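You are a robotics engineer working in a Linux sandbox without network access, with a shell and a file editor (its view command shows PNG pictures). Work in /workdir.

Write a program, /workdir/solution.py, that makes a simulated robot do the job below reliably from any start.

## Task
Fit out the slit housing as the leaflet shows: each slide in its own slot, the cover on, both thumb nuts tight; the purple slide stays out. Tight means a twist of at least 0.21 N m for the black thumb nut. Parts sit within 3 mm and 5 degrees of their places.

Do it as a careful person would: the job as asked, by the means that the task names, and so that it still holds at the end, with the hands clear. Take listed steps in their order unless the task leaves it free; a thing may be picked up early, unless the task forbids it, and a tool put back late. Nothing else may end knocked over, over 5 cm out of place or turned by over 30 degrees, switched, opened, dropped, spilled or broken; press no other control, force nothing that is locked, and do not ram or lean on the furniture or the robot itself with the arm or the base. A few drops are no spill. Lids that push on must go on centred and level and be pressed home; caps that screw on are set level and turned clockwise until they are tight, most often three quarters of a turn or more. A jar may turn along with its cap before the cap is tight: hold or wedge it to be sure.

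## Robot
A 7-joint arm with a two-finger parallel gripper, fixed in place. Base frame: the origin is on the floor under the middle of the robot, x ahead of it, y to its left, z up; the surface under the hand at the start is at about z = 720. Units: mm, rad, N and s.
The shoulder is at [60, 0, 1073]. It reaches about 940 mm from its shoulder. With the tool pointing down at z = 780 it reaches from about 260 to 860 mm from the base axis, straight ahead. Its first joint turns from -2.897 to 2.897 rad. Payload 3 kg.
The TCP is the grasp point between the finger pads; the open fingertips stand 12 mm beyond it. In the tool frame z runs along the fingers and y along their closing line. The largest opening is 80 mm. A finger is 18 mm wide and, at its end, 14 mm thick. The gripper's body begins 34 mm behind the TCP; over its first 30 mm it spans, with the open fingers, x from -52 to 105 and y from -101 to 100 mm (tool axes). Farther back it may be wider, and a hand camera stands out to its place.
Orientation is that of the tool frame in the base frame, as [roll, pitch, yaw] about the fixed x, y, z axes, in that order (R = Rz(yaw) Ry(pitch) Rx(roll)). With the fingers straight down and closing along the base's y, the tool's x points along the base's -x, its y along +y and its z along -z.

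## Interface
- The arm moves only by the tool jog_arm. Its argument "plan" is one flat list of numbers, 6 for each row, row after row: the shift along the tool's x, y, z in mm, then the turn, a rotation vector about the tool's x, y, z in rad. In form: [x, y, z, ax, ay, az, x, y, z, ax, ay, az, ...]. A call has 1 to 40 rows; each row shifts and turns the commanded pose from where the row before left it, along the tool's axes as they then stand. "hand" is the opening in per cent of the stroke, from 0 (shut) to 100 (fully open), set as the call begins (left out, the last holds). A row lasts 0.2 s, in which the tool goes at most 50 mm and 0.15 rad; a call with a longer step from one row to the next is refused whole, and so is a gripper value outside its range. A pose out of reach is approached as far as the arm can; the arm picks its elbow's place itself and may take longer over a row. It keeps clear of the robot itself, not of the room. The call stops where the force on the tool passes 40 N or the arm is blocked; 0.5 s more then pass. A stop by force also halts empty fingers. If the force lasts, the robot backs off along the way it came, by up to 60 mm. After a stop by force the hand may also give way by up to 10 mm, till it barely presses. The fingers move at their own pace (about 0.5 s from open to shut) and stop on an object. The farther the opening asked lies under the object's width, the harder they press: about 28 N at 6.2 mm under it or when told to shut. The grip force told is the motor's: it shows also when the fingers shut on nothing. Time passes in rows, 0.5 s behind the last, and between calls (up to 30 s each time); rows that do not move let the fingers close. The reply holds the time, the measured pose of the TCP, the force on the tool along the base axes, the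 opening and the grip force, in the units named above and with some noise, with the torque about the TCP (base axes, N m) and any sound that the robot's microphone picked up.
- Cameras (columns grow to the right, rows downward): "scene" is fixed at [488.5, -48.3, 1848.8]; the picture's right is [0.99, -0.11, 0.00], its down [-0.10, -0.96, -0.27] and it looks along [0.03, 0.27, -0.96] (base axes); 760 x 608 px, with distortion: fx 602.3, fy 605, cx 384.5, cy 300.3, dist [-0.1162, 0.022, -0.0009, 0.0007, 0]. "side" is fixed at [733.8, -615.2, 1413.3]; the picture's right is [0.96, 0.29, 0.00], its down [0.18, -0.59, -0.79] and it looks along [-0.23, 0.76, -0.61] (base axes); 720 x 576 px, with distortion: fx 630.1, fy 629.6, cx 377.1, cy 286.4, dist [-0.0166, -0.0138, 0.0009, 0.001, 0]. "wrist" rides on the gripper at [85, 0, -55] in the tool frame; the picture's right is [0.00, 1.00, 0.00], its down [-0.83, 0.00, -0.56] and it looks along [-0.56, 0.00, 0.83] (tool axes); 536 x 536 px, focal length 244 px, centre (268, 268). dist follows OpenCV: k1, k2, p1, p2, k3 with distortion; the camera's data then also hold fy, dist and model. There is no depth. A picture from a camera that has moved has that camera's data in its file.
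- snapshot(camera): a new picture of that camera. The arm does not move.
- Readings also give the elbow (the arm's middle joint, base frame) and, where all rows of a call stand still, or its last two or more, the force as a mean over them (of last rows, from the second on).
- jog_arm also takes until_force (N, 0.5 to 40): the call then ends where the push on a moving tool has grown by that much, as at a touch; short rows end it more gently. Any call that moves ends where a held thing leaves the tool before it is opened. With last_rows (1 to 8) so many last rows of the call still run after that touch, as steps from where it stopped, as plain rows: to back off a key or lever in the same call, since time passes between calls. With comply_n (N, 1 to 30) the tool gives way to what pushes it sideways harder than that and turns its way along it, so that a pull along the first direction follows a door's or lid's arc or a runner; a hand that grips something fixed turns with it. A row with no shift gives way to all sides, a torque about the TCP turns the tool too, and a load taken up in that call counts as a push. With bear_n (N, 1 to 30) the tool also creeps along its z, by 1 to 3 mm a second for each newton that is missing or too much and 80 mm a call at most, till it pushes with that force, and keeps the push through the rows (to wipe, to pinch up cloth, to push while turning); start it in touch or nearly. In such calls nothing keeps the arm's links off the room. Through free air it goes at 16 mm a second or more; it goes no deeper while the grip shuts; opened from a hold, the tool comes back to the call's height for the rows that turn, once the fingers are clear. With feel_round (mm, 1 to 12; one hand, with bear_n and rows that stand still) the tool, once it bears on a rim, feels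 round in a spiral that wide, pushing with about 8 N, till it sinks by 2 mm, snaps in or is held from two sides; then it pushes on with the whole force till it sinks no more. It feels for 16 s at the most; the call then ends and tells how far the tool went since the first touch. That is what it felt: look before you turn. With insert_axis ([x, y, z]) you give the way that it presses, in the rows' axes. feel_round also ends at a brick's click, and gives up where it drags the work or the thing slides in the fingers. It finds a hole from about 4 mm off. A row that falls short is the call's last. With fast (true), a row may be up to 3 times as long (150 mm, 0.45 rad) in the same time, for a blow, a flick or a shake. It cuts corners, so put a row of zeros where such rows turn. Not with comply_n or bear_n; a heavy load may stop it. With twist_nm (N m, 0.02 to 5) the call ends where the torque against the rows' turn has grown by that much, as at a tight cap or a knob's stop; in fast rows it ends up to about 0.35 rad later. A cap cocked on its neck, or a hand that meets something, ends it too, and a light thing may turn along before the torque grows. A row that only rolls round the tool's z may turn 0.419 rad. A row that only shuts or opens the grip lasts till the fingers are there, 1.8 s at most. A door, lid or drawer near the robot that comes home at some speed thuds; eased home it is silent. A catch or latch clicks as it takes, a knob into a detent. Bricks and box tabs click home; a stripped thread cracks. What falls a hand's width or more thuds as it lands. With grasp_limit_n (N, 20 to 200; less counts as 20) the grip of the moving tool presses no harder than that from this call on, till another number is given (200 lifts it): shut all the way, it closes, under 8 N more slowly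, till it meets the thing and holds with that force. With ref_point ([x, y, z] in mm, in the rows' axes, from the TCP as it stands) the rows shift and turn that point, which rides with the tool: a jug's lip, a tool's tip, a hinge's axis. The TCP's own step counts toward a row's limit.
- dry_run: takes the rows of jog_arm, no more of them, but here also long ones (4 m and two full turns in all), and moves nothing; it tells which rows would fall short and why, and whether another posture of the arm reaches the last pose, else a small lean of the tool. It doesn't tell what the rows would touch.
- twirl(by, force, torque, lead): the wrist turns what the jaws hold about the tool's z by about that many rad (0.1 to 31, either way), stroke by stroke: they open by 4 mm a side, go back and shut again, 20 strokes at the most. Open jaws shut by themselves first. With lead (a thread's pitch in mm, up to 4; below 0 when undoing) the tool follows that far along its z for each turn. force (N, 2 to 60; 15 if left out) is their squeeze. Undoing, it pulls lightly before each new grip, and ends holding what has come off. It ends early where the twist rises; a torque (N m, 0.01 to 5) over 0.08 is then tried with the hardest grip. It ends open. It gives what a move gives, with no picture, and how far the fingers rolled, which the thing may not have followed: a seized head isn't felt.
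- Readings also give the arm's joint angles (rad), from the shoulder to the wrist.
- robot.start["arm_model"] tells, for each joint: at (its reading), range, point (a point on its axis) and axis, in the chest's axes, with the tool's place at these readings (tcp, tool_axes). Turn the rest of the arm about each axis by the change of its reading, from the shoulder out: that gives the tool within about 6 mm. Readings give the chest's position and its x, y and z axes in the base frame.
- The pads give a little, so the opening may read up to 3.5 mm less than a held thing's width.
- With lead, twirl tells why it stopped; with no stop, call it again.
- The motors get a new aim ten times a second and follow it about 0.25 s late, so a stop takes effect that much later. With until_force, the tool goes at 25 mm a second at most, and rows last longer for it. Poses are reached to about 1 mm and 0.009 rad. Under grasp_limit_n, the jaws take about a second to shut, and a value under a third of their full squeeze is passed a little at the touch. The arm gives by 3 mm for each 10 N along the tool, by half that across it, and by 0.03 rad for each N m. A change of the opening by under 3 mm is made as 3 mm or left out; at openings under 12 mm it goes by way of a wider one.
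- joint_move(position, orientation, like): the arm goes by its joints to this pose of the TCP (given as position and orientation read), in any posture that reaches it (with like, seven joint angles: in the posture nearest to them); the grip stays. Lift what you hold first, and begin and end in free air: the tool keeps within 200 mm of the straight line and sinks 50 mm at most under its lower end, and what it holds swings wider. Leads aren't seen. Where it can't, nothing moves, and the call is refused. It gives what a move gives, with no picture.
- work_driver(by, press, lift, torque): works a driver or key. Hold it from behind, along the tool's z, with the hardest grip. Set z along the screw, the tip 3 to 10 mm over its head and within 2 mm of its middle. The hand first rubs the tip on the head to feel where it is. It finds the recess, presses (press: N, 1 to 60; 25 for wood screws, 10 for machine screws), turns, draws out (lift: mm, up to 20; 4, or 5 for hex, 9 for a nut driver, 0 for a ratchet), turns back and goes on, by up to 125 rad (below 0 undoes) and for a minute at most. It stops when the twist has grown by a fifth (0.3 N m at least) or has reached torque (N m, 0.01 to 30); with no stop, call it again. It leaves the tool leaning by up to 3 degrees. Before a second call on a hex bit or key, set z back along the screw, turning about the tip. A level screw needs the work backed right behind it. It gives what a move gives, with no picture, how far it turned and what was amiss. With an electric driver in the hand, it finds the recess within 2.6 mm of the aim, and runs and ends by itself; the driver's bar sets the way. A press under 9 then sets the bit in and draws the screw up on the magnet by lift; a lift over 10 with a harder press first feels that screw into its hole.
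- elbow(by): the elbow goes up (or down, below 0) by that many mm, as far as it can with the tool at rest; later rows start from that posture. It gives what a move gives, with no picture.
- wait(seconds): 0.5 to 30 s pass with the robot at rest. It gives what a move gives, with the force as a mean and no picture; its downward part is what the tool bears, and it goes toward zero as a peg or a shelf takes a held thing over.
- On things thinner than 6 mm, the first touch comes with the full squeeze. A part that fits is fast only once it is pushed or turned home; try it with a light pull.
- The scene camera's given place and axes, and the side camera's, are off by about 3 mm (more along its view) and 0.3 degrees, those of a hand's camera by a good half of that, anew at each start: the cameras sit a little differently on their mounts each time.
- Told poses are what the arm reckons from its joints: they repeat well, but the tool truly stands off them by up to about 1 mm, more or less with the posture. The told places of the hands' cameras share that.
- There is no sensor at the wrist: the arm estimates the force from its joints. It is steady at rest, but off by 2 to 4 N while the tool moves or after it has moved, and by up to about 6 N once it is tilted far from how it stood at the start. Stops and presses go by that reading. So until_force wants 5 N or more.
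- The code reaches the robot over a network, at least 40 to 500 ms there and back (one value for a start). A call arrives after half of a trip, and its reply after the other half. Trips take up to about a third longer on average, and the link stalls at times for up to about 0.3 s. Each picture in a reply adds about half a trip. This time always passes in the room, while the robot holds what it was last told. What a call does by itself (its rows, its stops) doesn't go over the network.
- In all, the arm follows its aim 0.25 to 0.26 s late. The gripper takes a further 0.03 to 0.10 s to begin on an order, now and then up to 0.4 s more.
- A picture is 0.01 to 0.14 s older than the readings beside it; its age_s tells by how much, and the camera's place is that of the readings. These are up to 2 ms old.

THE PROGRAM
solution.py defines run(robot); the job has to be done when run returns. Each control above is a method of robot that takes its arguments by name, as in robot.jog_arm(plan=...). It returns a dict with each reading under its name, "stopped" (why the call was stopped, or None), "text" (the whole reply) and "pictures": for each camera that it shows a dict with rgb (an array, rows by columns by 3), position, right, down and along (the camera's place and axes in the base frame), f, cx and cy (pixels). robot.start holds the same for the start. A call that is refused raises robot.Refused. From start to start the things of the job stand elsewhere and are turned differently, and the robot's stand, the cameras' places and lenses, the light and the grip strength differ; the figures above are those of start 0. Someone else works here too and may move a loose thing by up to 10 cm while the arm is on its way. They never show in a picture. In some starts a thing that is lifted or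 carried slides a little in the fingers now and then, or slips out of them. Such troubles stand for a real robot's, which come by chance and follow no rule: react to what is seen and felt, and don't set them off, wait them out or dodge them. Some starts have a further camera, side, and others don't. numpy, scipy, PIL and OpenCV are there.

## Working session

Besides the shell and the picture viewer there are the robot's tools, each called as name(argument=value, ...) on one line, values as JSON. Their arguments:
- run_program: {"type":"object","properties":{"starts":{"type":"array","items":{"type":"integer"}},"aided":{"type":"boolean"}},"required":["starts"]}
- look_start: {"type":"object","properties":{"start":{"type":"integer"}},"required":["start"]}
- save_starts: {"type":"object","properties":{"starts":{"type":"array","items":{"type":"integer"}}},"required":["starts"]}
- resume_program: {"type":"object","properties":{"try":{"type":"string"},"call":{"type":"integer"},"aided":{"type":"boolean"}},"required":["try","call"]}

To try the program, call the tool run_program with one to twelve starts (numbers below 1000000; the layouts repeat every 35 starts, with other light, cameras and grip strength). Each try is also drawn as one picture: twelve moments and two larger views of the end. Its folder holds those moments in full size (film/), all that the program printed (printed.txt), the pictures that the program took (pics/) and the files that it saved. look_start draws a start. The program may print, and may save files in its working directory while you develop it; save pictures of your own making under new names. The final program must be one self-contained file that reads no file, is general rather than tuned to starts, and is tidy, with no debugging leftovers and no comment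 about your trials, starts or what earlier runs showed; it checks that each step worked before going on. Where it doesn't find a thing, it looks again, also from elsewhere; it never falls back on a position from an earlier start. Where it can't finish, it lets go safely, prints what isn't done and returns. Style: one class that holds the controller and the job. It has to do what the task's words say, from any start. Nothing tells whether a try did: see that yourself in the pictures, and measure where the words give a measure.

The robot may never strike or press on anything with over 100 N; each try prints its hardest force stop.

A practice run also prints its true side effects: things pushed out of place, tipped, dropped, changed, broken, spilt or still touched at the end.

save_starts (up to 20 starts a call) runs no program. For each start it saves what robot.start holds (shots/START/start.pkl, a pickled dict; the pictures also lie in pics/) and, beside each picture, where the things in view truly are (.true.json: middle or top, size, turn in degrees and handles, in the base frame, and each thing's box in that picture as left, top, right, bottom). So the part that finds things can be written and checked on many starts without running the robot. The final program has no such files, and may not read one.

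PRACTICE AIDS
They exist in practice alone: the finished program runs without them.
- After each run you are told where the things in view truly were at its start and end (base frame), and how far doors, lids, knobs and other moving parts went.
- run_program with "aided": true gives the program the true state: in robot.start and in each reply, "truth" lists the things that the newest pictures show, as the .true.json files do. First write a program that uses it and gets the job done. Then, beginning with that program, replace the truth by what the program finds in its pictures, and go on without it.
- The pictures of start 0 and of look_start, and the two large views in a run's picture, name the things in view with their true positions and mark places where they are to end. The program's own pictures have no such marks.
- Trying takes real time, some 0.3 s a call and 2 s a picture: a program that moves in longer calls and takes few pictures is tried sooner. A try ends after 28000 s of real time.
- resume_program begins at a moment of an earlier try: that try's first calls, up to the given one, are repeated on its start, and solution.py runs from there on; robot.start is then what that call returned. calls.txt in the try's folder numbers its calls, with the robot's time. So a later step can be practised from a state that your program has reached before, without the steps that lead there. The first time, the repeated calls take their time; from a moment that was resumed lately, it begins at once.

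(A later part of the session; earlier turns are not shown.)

```bash
cd /workdir && cat src/30_vision.py src/40_plan.py
```

```text
    # ------------------------------------------------------------ pictures

    def view_of(self, picture, on_hand):
        told = shift(*picture["position"])
        told[:3, :3] = Rotation.from_matrix(
            np.array([picture["right"], picture["down"], picture["along"]]).T).as_matrix()
        image = cv2.GaussianBlur(np.asarray(picture["rgb"], np.float32), (0, 0), 0.6)
        view = SimpleNamespace(
            told=told, on_hand=on_hand, image=image, tool=self.pose, dist=picture.get("dist"),
            focal=np.array([picture["f"], picture.get("fy", picture["f"])]),
            centre=np.array([picture["cx"], picture["cy"]]) - 0.5,
            hand=carry(self.pose, HAND[:1] + self.fingers(max(0.0, self.width))))
        self.balance(view)
        return view

    def balance(self, view):
        """Scale the colours so that the bench reads 1, 1, 1."""
        if self.bench is None:
            grey = np.median(view.image.reshape(-1, 3), axis=0)
        else:
            spots = place(self.bench, [(x, y, 0) for x in range(-500, 520, 12) for y in range(-130, 250, 12)])
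            screens = np.concatenate([view.hand, self.obstacles(["bench", "unknown"])])
            spots = spots[self.inside(view, self.project(view, spots))]
            spots = spots[~hidden(self.eye(view)[:3, 3], spots, screens)]
            enough = len(spots) > 60 or self.grey is None
            grey = np.median(self.sample(view.image, self.project(view, spots)), axis=0) if enough else self.grey
            self.grey = grey if self.grey is None else self.grey
        view.rgb = view.image / np.maximum(grey, 20).astype(np.float32)
        view.grain = grain_of(view.rgb)

    def snap(self):
        return self.view_of(self.robot.snapshot(camera="wrist")["pictures"]["wrist"], True)

    def eye(self, view):
        return view.told @ self.mount if view.on_hand else view.told

    def project(self, view, points):
        local = place(invert(self.eye(view)), points)
        depth = local[..., 2:]
        plane = np.where(depth > 1, local[..., :2] / np.maximum(depth, 1), 9.0)
        if view.dist is not None:
            k1, k2, p1, p2, k3 = view.dist
            x, y = np.moveaxis(np.clip(plane, -1.3, 1.3), -1, 0)
            rr = x * x + y * y
            gain = 1 + rr * (k1 + rr * (k2 + rr * k3))
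            plane = np.stack([x * gain + 2 * p1 * x * y + p2 * (rr + 2 * x * x),
                              y * gain + p1 * (rr + 2 * y * y) + 2 * p2 * x * y], -1)
        return plane * view.focal + view.centre

    @staticmethod
    def inside(view, pixels, border=3):
        return ((pixels > border) & (pixels < np.array(view.image.shape[1::-1]) - 1 - border)).all(-1)

    @staticmethod
    def sample(image, pixels):
        count = pixels[..., 0].size
        grid = np.resize(pixels.astype(np.float32), (count // 1024 + 1, 1024, 2)) if count else np.zeros((1, 1, 2), "f")
        values = cv2.remap(image, grid, None, cv2.INTER_LINEAR, borderMode=cv2.BORDER_REPLICATE)
        return values.reshape(-1, *image.shape[2:])[:count].reshape(*pixels.shape[:-1], *image.shape[2:])

    # ------------------------------------------------------------ fitting models to edges

    @staticmethod
    def shown(kind, facing):
        """Which edges show, by how their two faces are turned toward the eye."""
        return (facing.max(0) > 0.02) & ((facing.min(0) <= 0.02) | (not MODELS[kind].outline))

    def seen_edges(self, view, kind, pose, screens):
        """The model's edge points that this view can show."""
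        edges, eye = MODELS[kind].edges, self.eye(view)[:3, 3]
        points = place(pose, edges[:, 0])
        toward = (eye - points) @ pose[:3, :3]
        facing = np.einsum("nj,nkj->kn", toward / norm(toward)[:, None], edges[:, 2:4])
        good = self.shown(kind, facing) & self.inside(view, self.project(view, points))
        screens = np.concatenate([screens, view.hand, carry(pose, MODELS[kind].screens)])
        good[good] = ~hidden(eye, points[good], screens)
        one, two = np.where(facing.min(0) < 0, abs(facing), 1)[..., None]
        outward = two * edges[:, 2] + one * edges[:, 3]  # where a rounded edge shows
        edges = edges.copy()
        edges[:, 0] += edges[:, 5] * (outward / norm(outward)[:, None] - edges[:, 2] - edges[:, 3])
        return edges[good]

    def rate(self, kind, poses, views):
        """How well the model's edges run along edges in the views, for each of many poses."""
        edges, total, count = MODELS[kind].edges, np.zeros(len(poses)), np.full(len(poses), 5.0)
        edges = edges[::max(1, len(edges) // 70), :4].transpose(1, 2, 0).astype(np.float32)
        for view in views:
            local = (invert(self.eye(view)) @ poses).astype(np.float32)
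            points, along, *faces = local[:, :3, :3] @ edges[:, None]
            points = points + local[:, :3, 3:]
            plane = points[:, :2] / np.maximum(points[:, 2:], 1)
            pixels = plane.transpose(0, 2, 1) * np.float32(view.focal) + np.float32(view.centre)
            good = self.shown(kind, -(np.array(faces) * points).sum(2)) & self.inside(view, pixels)
            dx, dy = (along[:, :2] - plane * along[:, 2:]).transpose(1, 0, 2)
            grain = self.sample(view.grain, pixels)
            total += (good * (grain[..., 0] * (dy * dy - dx * dx) - 2 * grain[..., 1] * dx * dy)
                      / (dx * dx + dy * dy + 1e-9)).sum(1)
            count += good.sum(1)
        return total / count

    def showing(self, views, point, leave_out=(), most=4):
        """The views in which a point is in plain sight, the nearest first."""
        points, screens = np.array([point]), self.obstacles(["bench", "unknown", *leave_out])
        views = [view for view in views if self.inside(view, self.project(view, points), 12)[0]
                 and not hidden(self.eye(view)[:3, 3], points, np.concatenate([screens, view.hand]))[0]]
        return sorted(views, key=lambda view: norm(self.eye(view)[:3, 3] - point) / view.focal[0])[:most]

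    def match(self, view, edges, pose, reach):
        """Search across each edge point: its place, normal in the picture, miss in pixels and contrast."""
        points = place(pose, edges[:, 0])
        pixels = self.project(view, points)
        along = self.project(view, points + edges[:, 1] @ pose[:3, :3].T) - pixels
        normals = along[:, ::-1] * (1, -1) / np.maximum(norm(along), 1e-6)[:, None]
        side = ((self.project(view, points + edges[:, 4] @ pose[:3, :3].T) - pixels) * normals).sum(1)
        offsets = np.arange(-reach - 1.5, reach + 2, 0.5)
        profile = self.sample(view.rgb, pixels[:, None] + offsets[:, None] * normals[:, None])
        change = (profile[:, 2:] - profile[:, :-2]) / (0.35 + 0.65 * profile[:, 1:-1].mean(2, keepdims=True))
        light = change.mean(2)
        strength = np.hypot(light, 1.5 * norm(change - light[..., None]))
        sided = norm(edges[:, 4]) > 0
        strength[sided] = np.maximum(0, -light * np.sign(side)[:, None])[sided]
        before, peak, after = strength[:, :-2], strength[:, 1:-1], strength[:, 2:]
        offsets = offsets[2:-2]
        merit = (peak >= before) * (peak >= after) * peak / (peak + 0.15) * np.exp(-(offsets / (reach + 0.5)) ** 2)
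        best = np.arange(len(points)), merit.argmax(1)
        bend = np.minimum(before[best] + after[best] - 2 * peak[best], -1e-6)
        miss = offsets[best[1]] + np.clip(0.25 * (before[best] - after[best]) / bend, -0.5, 0.5)
        contrast = np.where(merit[best] > 0, peak[best] ** 2 / (peak[best] ** 2 + 0.04 ** 2), 0)
        return points, normals, miss, contrast

    def fit(self, kind, pose, views, slack, leave_out=(), reaches=(4, 3, 2, 2, 1.5), calibrate=False, frame=None):
        """Move a model onto the edges in the views; `slack` is how far it may shift and turn in the frame.

        Gives the pose and the share of the model's edges that were met.
        """
        screens = self.obstacles(["bench", "unknown", *leave_out])
        seen = [(view, self.seen_edges(view, kind, pose, screens)) for view in views]
        seen = [(view, edges) for view, edges in seen if len(edges) >= 8]
        if not seen:
            return pose, 0.0
        stiffness = 1 / np.r_[slack, [2.0] * 3 + [0.003] * 3 if calibrate else [1e-6] * 6] ** 2
        moved = np.r_[np.zeros(6), calibrate * self.mount[:3, 3], calibrate * rotvec(self.mount)]
        if frame is None:
            frame = shift(*place(pose, MODELS[kind].edges[:, 0].mean(0)))
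        for reach in reaches:
            matrix, vector, met = np.diag(stiffness), -stiffness * moved, []
            for view, edges in seen:
                points, normals, miss, contrast = self.match(view, edges, pose, reach)
                eye = self.eye(view)
                local = place(invert(eye), points)
                slope = np.c_[normals, -(normals * local[:, :2]).sum(1) / local[:, 2]] * view.focal[0] / local[:, 2:]
                push = slope @ eye[:3, :3].T @ frame[:3, :3]
                rows = np.c_[push, np.cross(place(invert(frame), points), push), -slope, -np.cross(local, slope)]
                weight = contrast / (1 + (miss / (0.3 * reach)) ** 2)
                matrix += rows.T * weight @ rows
                vector += rows.T * weight @ miss
                met.append(contrast * np.exp(-(miss / max(1.0, view.focal[0] / local[:, 2].mean() * 0.7)) ** 2))
            step = np.linalg.solve(matrix, vector)
            moved += step
            pose = frame @ shift(*step[:3]) @ turn(step[3:6]) @ invert(frame) @ pose
            if calibrate:
                self.mount = self.mount @ shift(*step[6:9]) @ turn(step[9:])
        met = np.concatenate(met)
        return pose, met.sum() / (len(met) + 6)

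    def hunt(self, kind, poses, views, slack, leave_out=(), tries=4, frame=None):
        """The best of the fits that begin at the most promising of many poses."""
        rating = np.concatenate([self.rate(kind, poses[i:i + 1500], views[:3]) for i in range(0, len(poses), 1500)])
        marks = np.einsum("nij,mj->nmi", poses[:, :3, :3], corners(MODELS[kind].shape[:1])) + poses[:, None, :3, 3]
        fits = []
        for _ in range(tries):
            best = rating.argmax()
            fits.append(self.fit(kind, poses[best], views, slack, leave_out, frame=frame))
            rating[norm(marks - marks[best]).max(1) < 8] = -1
        return max(fits, key=lambda fit: fit[1])

    # ------------------------------------------------------------ finding things

    def put(self, name, kind, pose):
        self.things[name] = SimpleNamespace(kind=kind, pose=pose, shape=MODELS[kind].shape, sure=True)

    def grid(self, area, pitch, heights):
        """Points over the bench, by height, row and column."""
        z, y, x = np.meshgrid(heights, np.arange(*area[2:], pitch), np.arange(*area[:2], pitch), indexing="ij")
        return place(self.bench, np.stack([x, y, z], -1))

    def spot_housing(self, view):
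        """The housing's rough place as the one long green thing in a view, and how well it stands out."""
        xs, ys = np.arange(-400, 1100, 3.0), np.arange(-950, 950, 3.0)
        pixels = self.project(view, np.stack([*np.meshgrid(xs, ys), np.full((len(ys), len(xs)), BENCH_Z + TOP)], -1))
        inside, light = self.inside(view, pixels), np.log(self.sample(view.image, pixels) + 8)
        green = light[..., 1] - (light[..., 0] + light[..., 2]) / 2
        green = (np.clip((green - np.median(green[inside])) / 0.1, 0, 1) * inside).astype(np.float32)
        x, y = np.meshgrid(steps(180, 3), steps(180, 3))
        found = []
        for yaw in np.arange(0, 180, 2) * DEG:
            u, v = abs(x * np.cos(yaw) + y * np.sin(yaw)), abs(y * np.cos(yaw) - x * np.sin(yaw))
            inner, outer = (u < 145) & (v < 30), (u < 175) & (v < 65) & ~((u < 150) & (v < 35))
            _, score, _, (column, row) = cv2.minMaxLoc(cv2.filter2D(green, -1, inner / inner.sum() - outer / outer.sum()))
            found.append((flat(xs[column], ys[row], BENCH_Z, yaw), score))
        pose, score = max(found, key=lambda item: item[1])
        return pose @ turn(np.pi * Z * (pose[:3, 1] @ pose[:3, 3] < 0)), score

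    def find_housing(self, views):
        """Fit the housing, and with it the camera's place on the hand, from views in opposite directions."""
        near = self.showing(views, place(self.bench, TOP * Z), most=9)
        near = [view for view in near if abs(view.told[:3, 0] @ self.bench[:3, 1]) > 0.9 and view.told[2, 3] > BENCH_Z + 250]
        pair = [next(view for view in near if side * view.told[:3, 0] @ self.bench[:3, 1] > 0) for side in (1, -1)]
        poses = self.bench @ spread(steps(39, 3), steps(21, 3), yaws=steps(5, 1) * DEG)
        one, two = [self.hunt("housing", poses, [view], ON_TOP, tries=8)[0] for view in pair]
        pose = blend(one, two, 0.5)
        self.mount = self.mount @ shift(*((pose - one)[:3, 3] @ pair[0].told[:3, :3]))
        for _ in range(2):
            pose, score = self.fit("housing", pose, views, (10, 10, 1, 1e-4, 1e-4, 0.05), reaches=(3, 2, 2, 1.5, 1.5),
                                   calibrate=True)
        return pose, score

    def find_leaflet(self, views):
        near = self.showing(views, place(self.bench, (30, 110, 40)), ["leaflet"], 5)
        poses = self.bench @ spread([30], 110 + steps(72, 2), yaws=steps(20, 0.8) * DEG)
        pose = self.hunt("leaflet", poses, near, (1, 10, 0.01, 1e-4, 1e-4, 0.1), ["leaflet"])[0]
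        poses = pose @ spread(steps(140, 2), steps(9, 1.5), yaws=steps(1, 0.5) * DEG)
        return self.hunt("leaflet", poses, near, ON_TOP, ["leaflet"], 6)

    def find_level(self, name, foot, views):
        """Sweep the whole bench for a long thing that lies level, with its foot at this height."""
        edges = MODELS[name].edges
        points = self.grid(BENCH_AREA, 3, [foot + edges[:, 0, 2].max()])[0]
        others = [other for other in self.things if other not in ("housing", "leaflet") or foot >= TOP]
        field, count = 0, 0.5
        for view in views:
            pixels = self.project(view, points)
            screens = np.concatenate([view.hand, self.obstacles(others)])
            good = self.inside(view, pixels)
            good[good] = ~hidden(self.eye(view)[:3, 3], points[good], screens)
            good = cv2.erode(good.astype(np.float32), np.ones((3, 3)))[..., None]
            field = field + good * grain_of(self.sample(cv2.GaussianBlur(view.rgb, (0, 0), 0.9), pixels))
            count = count + good
        field, found = field / count, []
        for yaw in np.arange(0, 180, 1.5) * DEG:
            (u, v), (dx, dy) = np.moveaxis(edges[:, :2] @ turn(yaw * Z)[:2, :3].T, 0, -1)
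            kernel = np.zeros((101, 101, 2), np.float32)
            np.add.at(kernel, (np.rint(v / 3).astype(int) + 50, np.rint(u / 3).astype(int) + 50),
                      np.c_[dy * dy - dx * dx, -2 * dx * dy])
            _, score, _, (column, row) = cv2.minMaxLoc(sum(
                cv2.filter2D(field[..., i], -1, kernel[..., i], borderType=cv2.BORDER_CONSTANT) for i in (0, 1)))
< truncated lines 248-265 >
...f.obstacles([name, "bench", "unknown"])
        keep[keep] = point_gaps(points[keep], solids).min(1, initial=9) > 2.5
        points, likes = points[keep], likes[:, keep]
        seen = np.zeros(likes.shape, bool)
        for i, view in enumerate(views):
            eye = self.eye(view)[:3, 3]
            seen[i] = self.inside(view, self.project(view, points)) & ~hidden(eye, points, np.concatenate([view.hand, solids]))
            if name == "white":  # shiny things behind the place can look as white
                likes[i] *= 1 - 0.45 * hidden(eye, 2 * points - eye, solids)
        merit = (likes * seen).sum(0) / (seen.sum(0) + 0.6)
        points, merit = points[merit > 0.3], merit[merit > 0.3]
        tree = KDTree(points)
        mass = np.array([(merit[group] ** 3).sum() for group in tree.query_ball_point(points, 12)])
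        spots = []
        while len(spots) < (24 if name == "white" else 4) and mass.max(initial=0) > 0.8:
            best = mass.argmax()
            group = tree.query_ball_point(points[best], 16)
            spots.append(np.average(points[group], 0, merit[group] ** 3))
            mass[tree.query_ball_point(points[best], 26)] = 0
        return spots

    def colour_share(self, name, pose, views):
        """How much of the part's coloured piece has its colour in the views."""
        if name not in PARTS:
            return 1.0
        kind, colour = PARTS[name]
        points = place(pose, MODELS[kind].coloured + np.array(list(itertools.product((-3, 3), (-4, 4), (-8, 0, 8)))))
        return np.mean([likeness(self.sample(view.rgb, self.project(view, points)), colour) for view in views])

    def part_at(self, name, spot, views, any_pose):
        """The pose of a part whose colour shows at this spot, and how sure it is."""
        kind = PARTS[name][0]
        part, views = MODELS[kind], self.showing(views, spot + 4 * Z, [name], 5)
        if not views:
            return None, 0.0
        fits = []
        for rest in part.rests:
            middle = place(rest, part.coloured)
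            yaws = [0] if part.outline and abs(rest[2, 2]) > 0.9 else np.arange(0, 360, 10) * DEG
            if abs(self.bench[2, 3] + middle[2] - spot[2]) < 18:
                poses = spread(spot[0] + steps(7.5, 2.5), spot[1] + steps(7.5, 2.5), [self.bench[2, 3]], yaws)
                fits.append(self.hunt(kind, poses @ shift(*-middle[:2]) @ rest, views, ON_TOP, [name]))
        pose, score = max(fits, key=lambda fit: fit[1], default=(None, 0.0))
        if score > 0.4:
            loose, better = self.fit(kind, pose, views, FREE, [name])
            if better > score + (0.03 if kind == "slide" else 0.15) and norm(np.diff([place(p, corners(part.shape)) for p in (pose, loose)], axis=0)).max() > 2:
                pose, score = loose, better
        if score < 0.55 and any_pose:
            angles = itertools.product(range(0, 360, 15), range(0, 121, 15), [0] if part.outline else range(-90, 90, 22))
            turns = np.array([turn(a * DEG * Z) @ turn(b * DEG * Y) @ turn(c * DEG * Z) for a, b, c in angles
                              if b > 30 or c == -2 or c == 0 or a % 45 == 0]) @ shift(*-np.array(part.coloured))
            poses = (spread(*(spot[:, None] + np.outer((3, 3, 5), (-1, 0, 1))))[:, None] @ turns).reshape(-1, 4, 4)
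            lowest = (poses[:, 2, :3] @ corners(part.shape).T).min(1) + poses[:, 2, 3] - self.bench[2, 3]
            if (lowest > -5).any():
                loose, better = self.hunt(kind, poses[lowest > -5], views, FREE, [name], 10)
                loose, better = self.fit(kind, loose, views, FREE, [name])
                if better > score + (0.05 if kind == "slide" else 0.12):
                    pose, score = loose, better
        if part.outline and pose is not None and pose[2, 2] > 0.94 and abs(pose[2, 3] - self.bench[2, 3]) < 5:
            pose = self.fit(kind, flat(*place(pose, 15 * Z)[:2], self.bench[2, 3], 0), views, ON_TOP, [name])[0]
        return pose, 0.0 if pose is None else score * min(1, 0.3 + self.colour_share(name, pose, views))

    def find_part(self, name, views, area=BENCH_AREA):
        fits = [(None, 0.0)]
        for rank, spot in enumerate(self.colour_spots(name, views, area)):
            fits.append(self.part_at(name, spot, views, rank < 3 or spot[2] > self.bench[2, 3] + 30))
            if max(score for _, score in fits) > 0.55 and (name != "white" or rank > 1):
                break
        return max(fits, key=lambda fit: fit[1])

    # ------------------------------------------------------------ planning

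    def grips(self, name, pose, slants=((0, 0),)):
        """The ways to turn the hand to a part that has this pose, the likeliest first.

        At a slant (a skew about the upright and a roll, in degrees) the jaws pinch its corners or square it up.
        """
        kind, found = self.things[name].kind, []
        part, pitches = MODELS[kind], np.arange(0, 360, 5 if len(slants) == 1 else 10) * DEG
        turns = np.array([turn(pitch * Y) @ turn(flip * Z) for pitch in pitches for flip in (0, np.pi)])
        for spin, (handle, axis, cost), (skew, roll) in itertools.product(part.spins, part.handles, np.array(slants) * DEG):
            order = [(axis + 2) % 3, axis, (axis + 1) % 3]
            face = shift(*handle[:3, 3])
            face[:3, :3] = handle[:3, order]
            square = pose @ turn(spin * DEG * Z)
            centre, along = shift(*(square @ face)[:3, 3]), np.cross((square @ face)[:3, 1], Z)
            if norm(along) < 0.5:
                continue
            at = centre @ turn(skew * Z) @ turn(roll * along / norm(along)) @ invert(centre) @ square
            tools = face @ turns
            for tool in tools[self.in_reach(at @ tools) & ((at @ tools)[:, 2, 2] < -np.cos(56 * DEG))]:
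                lean = lean_of(at @ tool)
                failures = sum(np.less(apart(at @ tool, other), (30, 0.4)).all() for other in self.failed_grips)
                poor_sight = (max(0, 55 - abs(place(tool, CAMERA)[2])) / 40 if kind == "cover"
                              else 0.9 * end_on(invert(tool)))
                found.append(SimpleNamespace(
                    lying=square, at=at, face=face, half=handle[3, order], tool=tool, slant=abs(skew) + abs(roll), cost=None,
                    guess=cost + 0.25 * lean + 0.3 * lean ** 2 + 0.4 * failures + poor_sight + 2 * abs(skew) + 3 * abs(roll)))
        return sorted(found, key=lambda grip: grip.guess)

    def settle(self, name, grip, leave_out=()):
        """Find where the pads sit best on the handle, how wide to open, the arm's posture, and what the grip costs."""
        grip.cost = np.inf
        thing, tool = self.things[name], grip.at @ grip.tool
        closing = tool[:3, 1]
        along = np.cross(closing, Z) / norm(np.cross(closing, Z))
        offsets = np.array([a * along + b * np.cross(along, closing) for a in steps(12, 2) for b in np.arange(-8, 24, 0.75)])
        pads = (PAD @ tool[:3, :3].T + offsets[:, None]) @ (grip.at @ grip.face)[:3, :3]
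        touch = np.clip((grip.half - abs(pads)) / 2 + 0.5, 0, 1)[..., ::2].prod(-1)
        enough = 4 * touch.sum(1) > 30
        offsets, touch, area = offsets[enough], touch[enough], 4 * touch[enough].sum(1)
        solids = self.obstacles([name, *leave_out])
        own = carry(grip.at, thing.shape + [UNDER_LID] * (thing.kind == "cover" and grip.half[1] > 20))
        body = box_gaps(carry([tool], HAND), np.concatenate([solids, own]), offsets)[0]
        if body.max() < 2:
            return
        options = []
        shut = box_gaps(carry([tool], self.fingers(2 * grip.half[1] + 3)), np.concatenate([solids, own]), offsets)[0]
        for play, extra in ((7, 0), (4.5, 0.15), (2.5, 0.5)):
            opening = 2 * (grip.half[1] + play + 9 * grip.slant)
            tips, itself = [box_gaps(carry([tool], self.fingers(opening)), boxes, offsets)[0]
                            for boxes in (solids, carry(grip.lying, thing.shape))]
            cost = extra + 40 / area + 0.5 * np.exp(0.7 - tips) + 0.8 * np.exp((2 - body) / 3) + 0.01 * abs(offsets @ along)
            cost[(np.min([tips, shut, itself], 0) < 0.7) | (body < 2) | (opening > 79)] = np.inf
            options.append((cost.min(), opening, cost.argmin()))
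        cost, grip.opening, best = min(options)
        if cost == np.inf:
            return
        tool, grip.pinch = shift(*offsets[best]) @ tool, np.average(PAD, 0, touch[best])
        rises, loose = np.arange(3, LIFT, 4)[:, None] * Z, self.obstacles([name, "housing", "block", "leaflet", *leave_out])
        if (box_gaps(carry([tool], HAND + self.fingers(grip.opening)), solids, rises).min() < 0.7
                or box_gaps(carry([grip.lying], thing.shape), loose, rises[1:]).min() < -2.5):
            return
        grip.tool = invert(grip.at) @ tool
        grip.joints, strain = self.posture([raised(tool, LIFT), raised(tool, LIFT / 2), tool], [name])
        grip.cost = grip.guess + cost + strain

    def placing(self, name, in_hand, opening, target, seat, lenient=False):
        """How the hand can leave a part at the target: the height at which it lets go, the posture and the cost."""
        part, tool = MODELS[self.things[name].kind], target @ invert(in_hand)
        if lean_of(tool) > ((part.lean if seat else 56) + 10 * lenient) * DEG:
            return None
        if not seat and self.gaps([target], part.shape, [name, "bench"])[0] < 6:
            return None
        heights, solids = np.arange(0, LIFT, 1.0), self.obstacles([name])
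        body, tips = [box_gaps(carry([tool], boxes), solids, heights[:, None] * Z)[0]
                      for boxes in (HAND, self.fingers(opening))]
        for margin in (5, 2.5, 0):
            height = heights[(body < margin) | (tips < 0.5 + seat)].max(initial=-1) + 1
            if height <= (part.fall if seat else 2) + 4 * lenient:
                break
        else:
            return None
        key = tuple(np.round(raised(tool, height)[:3] * (30, 30, 30, 0.3)).flat)
        if key not in self.postures:
            self.postures[key] = self.posture([raised(tool, LIFT), raised(tool, LIFT / 2), raised(tool, height)], [name])
        joints, strain = self.postures[key]
        if joints is None:
            return None
        return SimpleNamespace(target=target, height=height, joints=joints,
                               cost=strain + 0.015 * height + 0.2 * lean_of(tool) + 0.2 * (5 - margin))

    def best_placing(self, name, in_hand, opening, targets, seat, lenient=False):
        found = [self.placing(name, in_hand, opening, target, seat, lenient) for target in targets]
        return min(filter(None, found), key=lambda placing: placing.cost, default=None)

    def plan(self, name, grips, targets=None, seat=True, leave_out=(), enough=6, most=np.inf):
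        """The best of the grips with which the part can be taken and, if there are targets, be left at one."""
        limit = (MODELS[self.things[name].kind].lean if seat else 56) * DEG
        best, count = None, 0
        for grip in grips:
            if count >= enough or grip.guess + 0.4 > most:
                break
            if targets is not None and min(lean_of(target @ grip.tool) for target in targets) > limit:
                continue
            if grip.cost is None:
                self.settle(name, grip, leave_out)
            cost = grip.cost
            if cost < np.inf and targets is not None:
                placing = self.best_placing(name, invert(grip.tool), grip.opening, targets, seat)
                cost += placing.cost if placing else np.inf
            count += cost < np.inf
            if cost < most:
                best, most = grip, cost
        return best, most if best else np.inf

    def seats(self, name):
        """The poses in which a part is in its place."""
        count = 8 if self.things[name].kind == "nut" else 2
        return [self.things["housing"].pose @ flat(*self.places[name], 2 * np.pi * i / count) for i in range(count)]

    def bare(self, points):
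        """Whether the survey saw plain bench at these points."""
        seen = np.zeros(points.shape[:-1], bool)
        for view in self.views:
            pixels = self.project(view, points)
            colour = self.sample(view.rgb, pixels)
            seen |= (self.inside(view, pixels) & (abs(colour - 1).max(-1) < 0.17) & (np.ptp(colour, axis=-1) < 0.08)
                     & ~hidden(self.eye(view)[:3, 3], points.reshape(-1, 3), view.hand).reshape(seen.shape))
        return seen

    def free_spots(self, name):
        """Open places on the bench within easy reach, the best first."""
        points = self.grid(BENCH_AREA, 15, [0]).reshape(-1, 3)
        room = point_gaps(points + 8 * Z, self.obstacles([name, "bench"])).min(1)
        inner, outer = [points[:, None] + radius * np.array(ring(8)) for radius in (36, 80)]
        known = point_gaps(outer, self.obstacles(["bench"])).min(-1) < 15
        reach = norm(points[:, :2] - self.pivots[0, :2])
        cost = (abs(reach - 540) / 150 + 60 / np.clip(room, 1, 120) + norm(points - self.things[name].pose[:3, 3]) / 600
                + 0.7 * (~self.bare(outer) & ~known).sum(1) + 100 * ((room < 48) | ~self.bare(inner).all(1)))
        spots = []
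        while len(spots) < 10 and cost.min() < 100:
            spots.append(points[cost.argmin()])
            cost[norm(points - spots[-1]) < 55] = np.inf
        return spots

    def layovers(self, name):
        """Sets of like poses in which a part could be laid down to be taken anew."""
        part = MODELS[self.things[name].kind]
        spots = self.free_spots(name)
        for rest, spot in itertools.product(part.rests[:2], spots):
            spins = np.arange(0, 360, 30 if part.outline else 180) * DEG
            for yaw in [0] if part.outline and rest[2, 2] > 0.9 else np.arange(0, 180 if rest[2, 2] > 0.9 else 360, 30):
                pose = flat(*spot, yaw_of(self.bench) + yaw * DEG) @ shift(*-place(rest, 25 * Z)[:2]) @ rest
                yield [pose @ turn(spin * Z) for spin in spins]

    def layover(self, name, can_reach):
        """The best layover that `can_reach` prices, and from which the part can go on to its seat."""
        found, spare = [], None
        choices = ((*can_reach(targets), targets) for targets in self.layovers(name))
        for choice, cost, targets in itertools.islice((item for item in choices if item[0] is not None), 40):
            if spare is None and abs(targets[0][2, 2] - self.things[name].pose[2, 2]) > 0.5:
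                spare = choice, targets
            grip, onward = self.plan(name, self.grips(name, targets[0]), self.seats(name), enough=2)
            if grip is not None:
                found.append((cost + onward, choice, targets))
                if onward < 1.6 or len(found) == 4:
                    break
        return min(found, key=lambda item: item[0])[1:] if found else spare
```

```bash
cd /workdir && sed -n 245,268p src/30_vision.py; cat src/50_look.py
```

```text
                      np.c_[dy * dy - dx * dx, -2 * dx * dy])
            _, score, _, (column, row) = cv2.minMaxLoc(sum(
                cv2.filter2D(field[..., i], -1, kernel[..., i], borderType=cv2.BORDER_CONSTANT) for i in (0, 1)))
            found.append((score, flat(*points[row, column, :2], self.bench[2, 3] + foot, yaw_of(self.bench) + yaw)))
        fits = []
        for _, pose in sorted(found, key=lambda item: -item[0])[:4]:
            near = self.showing(views, place(pose, 40 * Z), [name], 4) or views
            fits.append(self.hunt(name, pose @ spread(steps(36, 2), steps(4, 2), yaws=steps(1.4, 0.7) * DEG),
                                  near, ON_TOP, [name], 3))
        return max(fits, key=lambda fit: fit[1])

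    def colour_spots(self, name, views, area):
        """Free places at which the views agree on a part's colour, the clearest first."""
        points = self.grid(area, 4, (7, 13, 20, 28, 37, 47, 58, 70, 82)).reshape(-1, 3)
        likes = []
        for view in views:
            pixels = self.project(view, points)
            likes.append(self.sample(likeness(view.rgb, PARTS[name][1]), pixels) * self.inside(view, pixels))
        likes = np.array(likes)
        keep = likes.sum(0) > 0.45 * min(3, len(views))
        solids = self.obstacles([name, "bench", "unknown"])
        keep[keep] = point_gaps(points[keep], solids).min(1, initial=9) > 2.5
        points, likes = points[keep], likes[:, keep]
        seen = np.zeros(likes.shape, bool)

    # ------------------------------------------------------------ looking round

    def look_from(self, stations, tilt=CAMERA_TILT):
        """Pictures from these places of the camera over the bench, or from as near to them as the arm gets."""
        views = []
        for x, y, height, half_turns in stations:
            pose = self.bench @ flat(x, y, height, half_turns * np.pi) @ turn(tilt * Y) @ DOWN @ shift(*-CAMERA)
            inward = (self.pivots[0] - pose[:3, 3]) * (1, 1, 0)
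            for back in range(0, 250, 35):
                goal = shift(*back * inward / norm(inward)) @ pose
                if self.gaps([goal], HAND + self.fingers(80))[0] < 12:
                    continue
                joints = self.posture([goal])[0]
                if joints is not None and self.route(goal, joints):
                    self.travel(goal, joints)
                    if self.width < 75:
                        self.set_opening(80)
                    views.append(self.snap())
                    break
        return views

    def sight_housing(self):
        """Tell from the scene camera roughly where the housing is; the arm is swung aside if it hides it."""
        for swing in (0, 0.6, -1.2):
            if swing:
                self.hop(raised(turn(swing * Z) @ self.pose, 40), self.joints + swing * np.eye(7)[0])
            pose, score = self.spot_housing(self.view_of(self.robot.snapshot(camera="scene")["pictures"]["scene"], False))
            if score > 0.45:
                return pose
        raise RuntimeError("the housing was not found")

    def survey(self):
        """Find the housing and the things round it."""
        self.things, self.bench, self.views = {}, None, []
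        self.bench = self.sight_housing()
        for stations in (SURVEY, SECOND_SURVEY):
            self.things = {}
            self.put("unknown", "unknown", self.bench)
            self.views += self.look_from(stations)
            pose, score = self.find_housing(self.views)
            if score < 0.3:
                continue
            self.bench = pose
            self.put("bench", "bench", pose)
            self.put("housing", "housing", pose @ turn(np.pi * Z * (self.tube_end(self.views) > 0)))
            (leaflet, printed), (block, wooden) = self.find_leaflet(self.views), self.find_level("block", 0, self.views)
            if min(printed, wooden) > 0.22:
                break
        else:
            raise RuntimeError("the housing, its leaflet and the slide block were not all found")
        self.put("leaflet", "leaflet", leaflet)
        self.put("block", "block", block)
        del self.things["unknown"]
        for view in self.views:
            self.balance(view)
        self.update(self.views)
        if any(name not in self.things for name in ("cover", *PARTS)):
            self.views += self.look_from(SECOND_SURVEY)
            self.update(self.views)

    def tube_end(self, views):
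        """Whether the brass tube is at the housing's -x or +x end."""
        def brass(side):
            points = place(self.bench, [(side * x, y, 44) for x in (149, 152, 155) for y in (-6, 0, 6)])
            near = self.showing(views, points[4] + 8 * Z, ["housing"])
            return sum(likeness(self.sample(view.rgb, self.project(view, points)), "brass").sum() for view in near)
        return max((-1, 1), key=brass)

    def read_leaflet(self):
        """Take the parts' places from the leaflet's picture from above, and their order from its steps."""
        for x, y, z in ((120, -117, 135), (140, -135, 150), (100, -150, 175)):
            self.travel(self.things["leaflet"].pose @ flat(x, y, z, np.pi / 2) @ turn(-0.2 * Y) @ DOWN)
            order = self.printed_order(self.snap())
            if order:
                break
        else:
            raise RuntimeError("the leaflet could not be read")
        self.places = {"first cassette": (POCKETS[0], 0, 16), "second cassette": (POCKETS[1], 0, 16),
                       **{name: (x, 0, 16) for name, x in zip(order, SLOTS)}, "cover": (0, 0, TOP),
                       "first nut": (STUDS[0], 0, TOP + 6), "second nut": (STUDS[1], 0, TOP + 6)}

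    def printed_order(self, view):
        """The slides' colours from the tube's end on, as printed between the two nuts; None if they are not plain."""
        board = self.fit("leaflet", self.things["leaflet"].pose, [view], ON_TOP, ["leaflet"])[0] @ BOARD

        def ink(spots, radius):
            dots = spots[..., None, :] + radius * np.array([0 * X, *ring(8)])
            return self.sample(view.image, self.project(view, place(board, dots))).mean(-2)

        window = spread(steps(6, 0.5), steps(6, 0.5))[:, :3, 3]
        left, right = [spots[ink(spots, 3.5).sum(1).argmin()] for spots in (PLAN_VIEW + window + x * X for x in (-52, 52))]
        middle, scale = (left + right) / 2, (right - left) / (STUDS[1] - STUDS[0])
        grey = ink(middle + np.outer((-102, 102), scale), 2).mean(0)
        ends = ink(middle + np.outer((-152, 152), scale), 1) / grey
        tabs = ink(middle + np.outer(SLOTS, scale), 1) / grey
        shares = tabs / tabs.sum(1, keepdims=True)
        order = [min(SLIDES, key=lambda name: norm(share - COLOURS[name][:3])) for share in shares]
        warmth = ends[:, 0] - ends[:, 2]
        if set(order) != set(SLIDES) or np.ptp(warmth) < 0.12:
            return None
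        return order if warmth[0] > warmth[1] else order[::-1]

    def find_cover(self, views):
        """The cover lies on its rest, unless it was moved or dropped."""
        fits = []
        for foot in (REST_TOP, 0, 30, TOP, STUD_TOP):
            fits.append(self.find_level("cover", foot, views))
            if fits[-1][1] > 0.45:
                return fits[-1]
        loose = [self.fit("cover", pose, views, (8, 8, 15, 0.2, 0.2, 0.1), ["cover"], (8, 6, 4, 3, 2, 2, 1.5))
                 for pose, _ in fits]
        return max(fits + [(pose, score - 0.05) for pose, score in loose], key=lambda fit: fit[1])

    def middle(self, name):
        thing = self.things[name]
        return place(thing.pose, MODELS[thing.kind].coloured)

    def still_there(self, name, views):
        """Whether the views, so far as they show its place, agree with a part's known pose."""
        thing = self.things[name]
        near = self.showing(views, self.middle(name) + 4 * Z, [name], 5)
        if len(near) < 2:
            return True
        pose, score = self.fit(thing.kind, thing.pose, near, ON_TOP, [name])
        return score > 0.4 and apart(pose, thing.pose)[0] < 3 and self.colour_share(name, pose, near) > 0.3

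    def update(self, views, area=BENCH_AREA):
        """Check the loose parts against new views, and find those that are not where they were."""
        loose = [name for name in ("cover", *PARTS) if name not in self.done]
        for name in loose:
            if name in self.things and not (self.things[name].sure and self.still_there(name, views)):
                self.last_seen[name] = self.middle(name)
                del self.things[name]
        for name in [name for name in loose if name not in self.things]:
            pose, score = self.find_cover(views) if name == "cover" else self.find_part(name, views, area)
            if score > 0.33:
                self.put(name, PARTS[name][0] if name in PARTS else name, pose)
                self.things[name].sure = score > 0.46 or area != BENCH_AREA
                if name == "cover" and abs(pose[2, 3] - self.bench[2, 3] - REST_TOP) < 2:
                    self.put("rest", "rest", raised(pose, -REST_TOP))

    def known(self, name):
        return name in self.things and self.things[name].sure

    def look_round(self, spot):
        """Look at a place from three sides, and bring the parts there up to date."""
        x, y, _ = place(invert(self.bench), spot)
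        views = self.look_from([(x + 45, y, 235, 1), (x, y - 70, 235, 0.5), (x - 45, y, 235, 0)])
        self.update(views, (x - 140, x + 140, y - 140, y + 140))

    def seek(self, name):
        """Make sure of where a part is: look where it was last, then over the whole bench; each third time, begin there."""
        if self.known(name):
            return
        views = []
        self.searches[name] += 1
        for stations in ((), SURVEY, SECOND_SURVEY)[self.searches[name] % 3 == 0:]:
            if stations:
                views += self.look_from(stations)
                self.update(views)
            if name in self.things and not self.known(name):
                self.look_round(self.middle(name))
            elif not stations and name not in self.things and name in self.last_seen:
                self.look_round(self.last_seen[name])
            if self.known(name):
                return
        raise RuntimeError(f"the {name} was not found")
```

```bash
cd /workdir && cat src/60_hand.py src/70_job.py
```

```text
    # ------------------------------------------------------------ taking and leaving parts

    def confirm(self, name):
        """Look at a part from over its grip; tells how far it lies from where it was thought to."""
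        thing, view = self.things[name], self.snap()
        part, centre = MODELS[thing.kind], shift(*self.middle(name))
        round_part = part.outline and abs(thing.pose[2, 2]) > 0.9
        yaws = [0] if round_part else steps(3, 0.5) * DEG if name == "cover" else steps(12, 3) * DEG
        poses = centre @ spread(steps(10, 2), steps(10, 2), yaws=yaws) @ invert(centre) @ thing.pose
        pose, score = self.fit(thing.kind, thing.pose, [view], ON_TOP, [name])
        other, better = self.hunt(thing.kind, poses, [view], ON_TOP, [name])
        if better > score + 0.08:
            pose, score = other, better
        if score < (0.3 if self.colour_share(name, pose, [view]) > 0.15 else 0.5):
            thing.sure = False
            raise RuntimeError(f"the {name} is not where it was")
        if round_part:
            pose[:3, :3] = thing.pose[:3, :3]
        before, thing.pose = thing.pose, pose
        return norm(place(pose, corners(part.shape)) - place(before, corners(part.shape))).max()

    def pick(self, name, grip):
        """Take a part and lift it; False if it lies so differently that the grip must be planned anew."""
        if self.width > grip.opening + 3:
            self.set_opening(grip.opening)
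        self.travel(raised(grip.at @ grip.tool, LIFT), grip.joints)
        if abs(self.width - grip.opening) > 1:
            self.set_opening(grip.opening)
        thing = self.things[name]
        on_part = invert(thing.pose) @ grip.at @ grip.tool
        if self.confirm(name) > 3:
            return False
        tool = thing.pose @ on_part
        thing.sure = False
        self.failed_grips.append(tool)
        self.line(raised(tool, LIFT))
        if not self.trim(raised(tool, 12)) or self.feel(raised(self.aim, -12), 1.5) > 3:
            raise RuntimeError(f"the hand met something on its way down to the {name}")
        if self.reply["stopped"]:
            self.line(raised(self.aim, 1.2))
        off = invert(self.pose) @ tool
        self.set_opening(0, grasp_limit_n=GRIP_FORCE)
        if not -3.5 < self.width - 2 * grip.half[1] < 2.5 + 20 * grip.slant:
            self.set_opening(grip.opening)
            raise RuntimeError(f"the fingers missed the {name}")
        self.held, self.release, self.pinch, self.slant = name, grip.opening, grip.pinch, grip.slant
        self.held_width = min(self.width, 2 * grip.half[1])
        self.in_hand = self.as_taken = shift(off[0, 3], 0, off[2, 3]) @ turn(rotvec(off)[1] * Y) @ invert(grip.tool)
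        if self.feel(raised(self.aim, LIFT), 5.0, 15.0) > 20:
            self.feel(tool)
            self.let_go()
            self.set_opening(grip.opening)
            raise RuntimeError(f"the {name} does not come free")
        view = self.snap()
        if grip.slant:  # the jaws may have squared the part up, or not
            guesses = [blend(self.as_taken, invert(grip.at @ grip.tool) @ grip.lying, share) for share in (0, 0.5, 1)]
            fits = [self.fit(thing.kind, view.tool @ guess, [view], ASKEW, reaches=(6, 4, 3, 2, 2)) for guess in guesses]
            self.as_taken = invert(view.tool) @ max(fits, key=lambda fit: fit[1])[0]
        self.check_grip(view)
        self.failed_grips.pop()
        return True

    def check_grip(self, view):
        """Measure how the held part lies in the fingers: nearly as it was taken, unless it has plainly slipped."""
        kind, pads, taken = self.things[self.held].kind, view.tool @ shift(*self.pinch), view.tool @ self.as_taken

        def merit(fit):
            slip = invert(pads) @ fit[0] @ invert(taken) @ pads
            return fit[1] - 0.012 * norm(slip[:3, 3]) - 0.08 * norm(rotvec(slip))

        pose, score = self.fit(kind, taken, [view], AS_TAKEN, reaches=(3, 2, 2, 1.5), frame=pads)
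        fits = [self.fit(kind, taken, [view], SLIPPED, frame=pads)]
        for reach, swing in ((2, 45), (12, 15)):
            slips = np.array([shift(x, 0, z) @ turn(a * DEG * Y) for x, z, a in
                              itertools.product(steps(reach, reach / 6), steps(reach, reach / 6), steps(swing, 3))])
            fits.append(self.hunt(kind, pads @ slips @ invert(pads) @ taken, [view], SLIPPED, frame=pads))
        other = max(fits, key=merit)
        if merit(other) > max(0.25, score + 0.05 + 0.13 * end_on(self.as_taken)):
            pose, self.as_taken = other[0], invert(view.tool) @ other[0]
        self.in_hand = invert(view.tool) @ pose

    def lay_down(self, targets=None):
        """Leave the held part on a free place, at one of the targets if they still will do."""
        name = self.held

        def can_reach(poses):
            found = self.best_placing(name, self.in_hand, self.release, poses, False, poses is targets)
            return found, found.cost if found else np.inf

        placing = (targets and can_reach(targets)[0]) or (self.layover(name, can_reach) or [None])[0] or self.any_place()
        self.travel(raised(placing.target @ invert(self.in_hand), LIFT), placing.joints)
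        self.check_grip(self.snap())
        self.feel(raised(self.aim, 10 - LIFT), 5.0)
        if not self.reply["stopped"]:
            self.feel(raised(self.aim, -12), 1.0, 6.0)
        self.let_go()
        self.set_opening(self.release)
        thing = self.things[name]
        thing.sure = apart(thing.pose, placing.target)[0] < 6 and apart(thing.pose, placing.target)[1] < 0.25
        if thing.sure:
            thing.pose = placing.target
        self.rise()

    def any_place(self):
        """A way to bring the held part down to the bench just as it hangs."""
        solids = self.fingers(self.release) + self.load() + HAND
        for spot, yaw in itertools.product(self.free_spots(self.held), range(0, 360, 45)):
            tool = flat(*spot, yaw * DEG) @ shift(*-self.pose[:3, 3]) @ self.pose
            tool = raised(tool, spot[2] + 1 - place(tool, corners(solids))[:, 2].min())
            if self.gaps([raised(tool, height) for height in (0, 25, 50, LIFT)], solids, ["bench"]).min() > 5:
                joints = self.posture([raised(tool, LIFT), tool], ["bench"])[0]
                if joints is not None:
                    return SimpleNamespace(target=tool @ self.in_hand, joints=joints)
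        raise RuntimeError(f"there is no free place for the {self.held}")

    # ------------------------------------------------------------ fitting parts

    def housing_error(self, views):
        """The shift by which the housing stands off its known pose, as the arm reckons in this posture."""
        known, screens = self.things["housing"].pose, carry(self.pose, self.load())
        for view in views:
            view.hand = np.concatenate([view.hand, carry(view.tool @ invert(self.pose), screens)])
        pose, score = self.fit("housing", known, views, (1, 1, 0.7, 1e-4, 1e-4, 0.003), ["housing"], (3, 2, 2, 1.5))
        return pose @ invert(known) if score > 0.25 and apart(pose, known)[0] < 3.5 else np.eye(4)

    def insert(self, name, placing):
        """Lower the held part into its seat until it is caught there; where it meets a rim, try beside that place."""
        part, target = MODELS[self.things[name].kind], placing.target
        above = raised(target @ invert(self.in_hand), LIFT)
        aside = shift(*-70 * self.bench[:3, 1] * (name == "cover")) @ above  # the cover would hide the housing
        self.travel(aside, self.solve(aside, [placing.joints], 14, 0.1)[0][0])
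        view = self.snap()
        error = self.housing_error([view])
        for nudge in part.nudges:
            self.check_grip(view)
            placing = self.placing(name, self.in_hand, self.release, target, True, lenient=True)
            if placing is None:
                raise RuntimeError(f"the {name} has shifted too far in the fingers")
            tool = error @ shift(*self.bench[:3, :2] @ nudge) @ target @ invert(self.in_hand)
            over = max(part.entry + 6, (self.pose - tool)[2, 3])
            if apart(self.aim, raised(tool, over))[0] > 1:
                self.feel(raised(tool, over), 8.0, 12.0)
            self.trim(raised(tool, part.entry + 4))
            self.feel(raised(self.aim, (placing.height or -1.5) - (self.pose - tool)[2, 3]), 1.2, 6.0)
            if self.caught(name, error @ target):
                self.check_grip(self.snap())
                if self.caught(name, error @ target):
                    return
            self.feel(raised(self.aim, part.entry + 12 - (self.pose - tool)[2, 3]), 5.0, 18.0)
            view = self.snap()
        self.rise()
        self.lay_down()
        raise RuntimeError(f"the {name} does not go in")

    def caught(self, name, target):
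        """Whether the held part is far enough into its seat to be let go."""
        part, pose = MODELS[self.things[name].kind], invert(target) @ self.pose @ self.in_hand
        feet = place(pose, [(x, 0, 0) for x in (STUDS if name == "cover" else [0])])
        return feet[:, 2].max() < part.caught and norm(pose[:2, 3]) < 5 and pose[2, 2] > np.cos(12 * DEG)

    def tighten(self, name, height):
        """Run a nut down the stud on which it sits at this height; tells whether it came tight."""
        seats = self.seats(name)
        placing = self.best_placing(name, invert(NUT_GRIP), NUT_OPENING, seats, True, lenient=True)
        if placing is None:
            raise RuntimeError(f"there is no room to turn the {name}")
        self.set_opening(NUT_OPENING, grasp_limit_n=NUT_FORCE)
        self.travel(raised(placing.target @ NUT_GRIP, LIFT), placing.joints)
        centre = (self.housing_error([self.snap()]) @ seats[0] @ NUT_GRIP)[:3, 3]
        left, tight = 2 * np.pi * (height + 1) / PITCH, False
        for _ in range(8):
            self.round_nut(centre)
            self.note(self.robot.twirl(by=float(np.clip(left, 5, 31)), force=15, torque=TWIST, lead=PITCH))
            self.aim = self.pose
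            left -= self.reply["fingers rolled"]
            if tight := bool(self.reply["stopped"] or left < 1) and self.resists(centre):
                break
        self.set_opening(NUT_OPENING)
        self.rise()
        return tight

    def round_nut(self, centre):
        """Set the open fingers upright round a nut, with room in the wrist to turn it."""
        if self.width < NUT_OPENING - 5:
            self.set_opening(NUT_OPENING)
        back = max(0, self.joints[6] + 1 - self.high[6])
        if not self.trim(flat(*centre, yaw_of(self.pose) + np.pi + back) @ DOWN, 4.0):
            raise RuntimeError("the fingers met something beside the nut")

    def resists(self, centre):
        """Whether the nut stops a slow turn by its twist; if so, it is turned on until the pads slip."""
        self.round_nut(centre)
        self.line(self.aim @ turn(0.1 * Z), 2.0)
        self.set_opening(0)
        if self.width < 20 or not self.line(self.aim @ turn(0.4 * Z), 1.0, twist_nm=TWIST):
            return False
        self.line(self.aim @ turn(0.25 * Z), 2.0)
        return True

    def height_over_seat(self, name, views):
        """How far over its seat a part stands, or None if it does not stand straight in it."""
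        kind, seat = self.things[name].kind, self.housing_error(views) @ self.seats(name)[0]
        slack, frame = (0.5, 0.5, 5, 1e-3, 0.03, 1e-3), seat @ shift(0, 0, 34)
        tilts = steps(9, 1.5) if name == "cover" else steps(24, 3)
        poses = np.array([frame @ turn(tilt * DEG * Y) @ shift(0, 0, height - 34) for height in range(0, 35, 2) for tilt in tilts])
        pose, score = self.fit(kind, seat, views, slack, [name], frame=frame)
        other, better = self.hunt(kind, poses, views, slack, [name], 6, frame)
        if better > score + 0.08:
            pose, score = other, better
        coloured = kind != "slide" or self.colour_share(name, pose, views) > 0.3
        if score < (0.45 if coloured else 0.55) or pose[2, 2] < np.cos(7 * DEG):
            return None
        self.things[name].pose = pose
        return place(invert(seat) @ pose, [(x, 0, 0) for x in (STUDS if name == "cover" else [0])])[:, 2].max()

    def press(self, name):
        """Push a part that has stuck in its seat home with the shut fingers."""
        self.set_opening(0)
        pose = self.things[name].pose
        tops = [(x, 0, 6) for x in (-108, 108)] if name == "cover" else [(0, 0, LENGTH)]
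        for top in sorted(place(pose, tops), key=lambda point: -point[2]):
            tool = flat(*top + TIP * Z, yaw_of(self.bench) + np.pi / 2) @ DOWN
            self.travel(raised(tool, 30))
            self.feel(raised(tool, -30), 1.5, 18.0)
            self.feel(raised(tool, 30), 6.0, 18.0)

    def sits(self, name):
        """Check that a part is home; press it there if it has stuck, or tighten it if it is a nut."""
        kind = self.things[name].kind
        x, span = place(invert(self.bench), self.seats(name)[0][:3, 3])[0], 75 if name == "cover" else 35
        fast = kind != "nut"
        for tries_left in (3, 2, 1, 0):
            height = self.height_over_seat(name, self.look_from([(x + side, -115, 200, 0.5) for side in (-span, span)], 0))
            if height is not None and height < 2.2 and fast:
                self.put(name, kind, self.seats(name)[0])
                return True
            if height is None or not tries_left:
                break
            if kind == "nut":
                fast = self.tighten(name, height)
            else:
                self.press(name)
        self.things[name].sure = False
        return False

    # ------------------------------------------------------------ the job

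    def take(self, name, straight=True, depth=2):
        """Pick a part up for its seat, else for a layover, else pick up what is in its way.

        Gives the layover's poses, if one is planned.
        """
        for _ in range(3):
            self.seek(name)
            pose, targets = self.things[name].pose, None
            grips = self.grips(name, pose)
            best, cost = self.plan(name, grips, enough=2)
            if cost > 3 and name != "cover" or best is None:
                slanted = self.plan(name, self.grips(name, pose, SLANTS), most=cost - 0.5)[0]
                if slanted:
                    best, grips = slanted, [slanted]
            if best is None:
                return self.take(self.blocker(name, depth), False, depth - 1)
            grip = self.plan(name, grips, self.seats(name))[0] if straight and not best.slant else None
            if grip is None:
                grip, targets = (self.layover(name, lambda poses: self.plan(name, grips, poses, False, enough=2))
                                 or (best, None))
            if self.pick(name, grip):
                return targets
        self.things[name].sure = False
        raise RuntimeError(f"the pictures do not agree on where the {name} is")

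    def blocker(self, name, depth):
        """A loose part that has to go before this one can be taken."""
        near = sorted((other for other in self.places if other in self.things and other not in (name, *self.done)),
                      key=lambda other: norm(self.middle(other) - self.middle(name)))[:3]
        for group in [[other] for other in near] + [near] if depth else []:
            if self.plan(name, self.grips(name, self.things[name].pose), leave_out=group, enough=1)[0]:
                return group[0]
        self.things[name].sure = False
        raise RuntimeError(f"there is no room to take the {name}")

    def shut_in(self):
        """The parts that can be taken now, but no longer once those before them are in the housing."""
        def free(name):
            return self.plan(name, self.grips(name, self.things[name].pose), enough=1)[0] is not None

        poses = {name: self.things[name].pose for name in self.places if name in self.things}
        later = []
        for name in poses:
            later += [] if free(name) else [name]
            self.things[name].pose = self.seats(name)[0]
        for name, pose in poses.items():
            self.things[name].pose = pose
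        return [name for name in later if free(name)]

    def set_aside(self, name):
        targets = None if self.held else self.take(name, False)
        moved = self.held
        self.lay_down(targets)
        return moved == name

    def install(self, name):
        """Bring a part a step nearer to its seat; True once it is home."""
        targets = None
        if not self.held:
            self.seek(name)
            off = place(invert(self.seats(name)[0]), self.middle(name)) - MODELS[self.things[name].kind].coloured
            if norm(off[:2]) < 5 and -5 < off[2] < 25 and self.sits(name):
                return True
            targets = self.take(name)
        ready = self.held == name and not self.slant
        placing = ready and self.best_placing(name, self.in_hand, self.release, self.seats(name), True, lenient=True)
        if not placing:
            self.lay_down(targets)
            return False
        self.insert(name, placing)
        self.let_go()
        self.set_opening(self.release)
        self.rise()
        return self.sits(name)

    def persist(self, step, *arguments, tries=10):
        """Repeat a step through its setbacks until it tells that it is done."""
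        for _ in range(tries):
            try:
                if self.things:
                    self.rise()
                if step(*arguments):
                    return True
            except (RuntimeError, self.robot.Refused) as setback:
                print(f"Setback: {setback}.")
                self.aim = self.pose
        return False

    def prepare(self):
        self.survey()
        self.read_leaflet()
        return True

    def withdraw(self):
        """Leave what is held, and take the hand away from the work."""
        if self.held:
            self.lay_down()
        return bool(self.look_from([(0, -120, 330, 0.5)], 0))

    def work(self):
        if not self.persist(self.prepare, tries=3):
            print("Nothing is done: the bench could not be made out.")
            return
        for name in self.shut_in():
            self.persist(self.set_aside, name, tries=3)
        for name in self.places:
            if not self.persist(self.install, name):
                break
            self.done.append(name)
        self.persist(self.withdraw, tries=3)
        left = [name for name in self.places if name not in self.done]
        print("Not done: " + ", ".join(left) + "." if left else "The slit housing is fitted out.")


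def run(robot):
    SlitHousingJob(robot).work()
```

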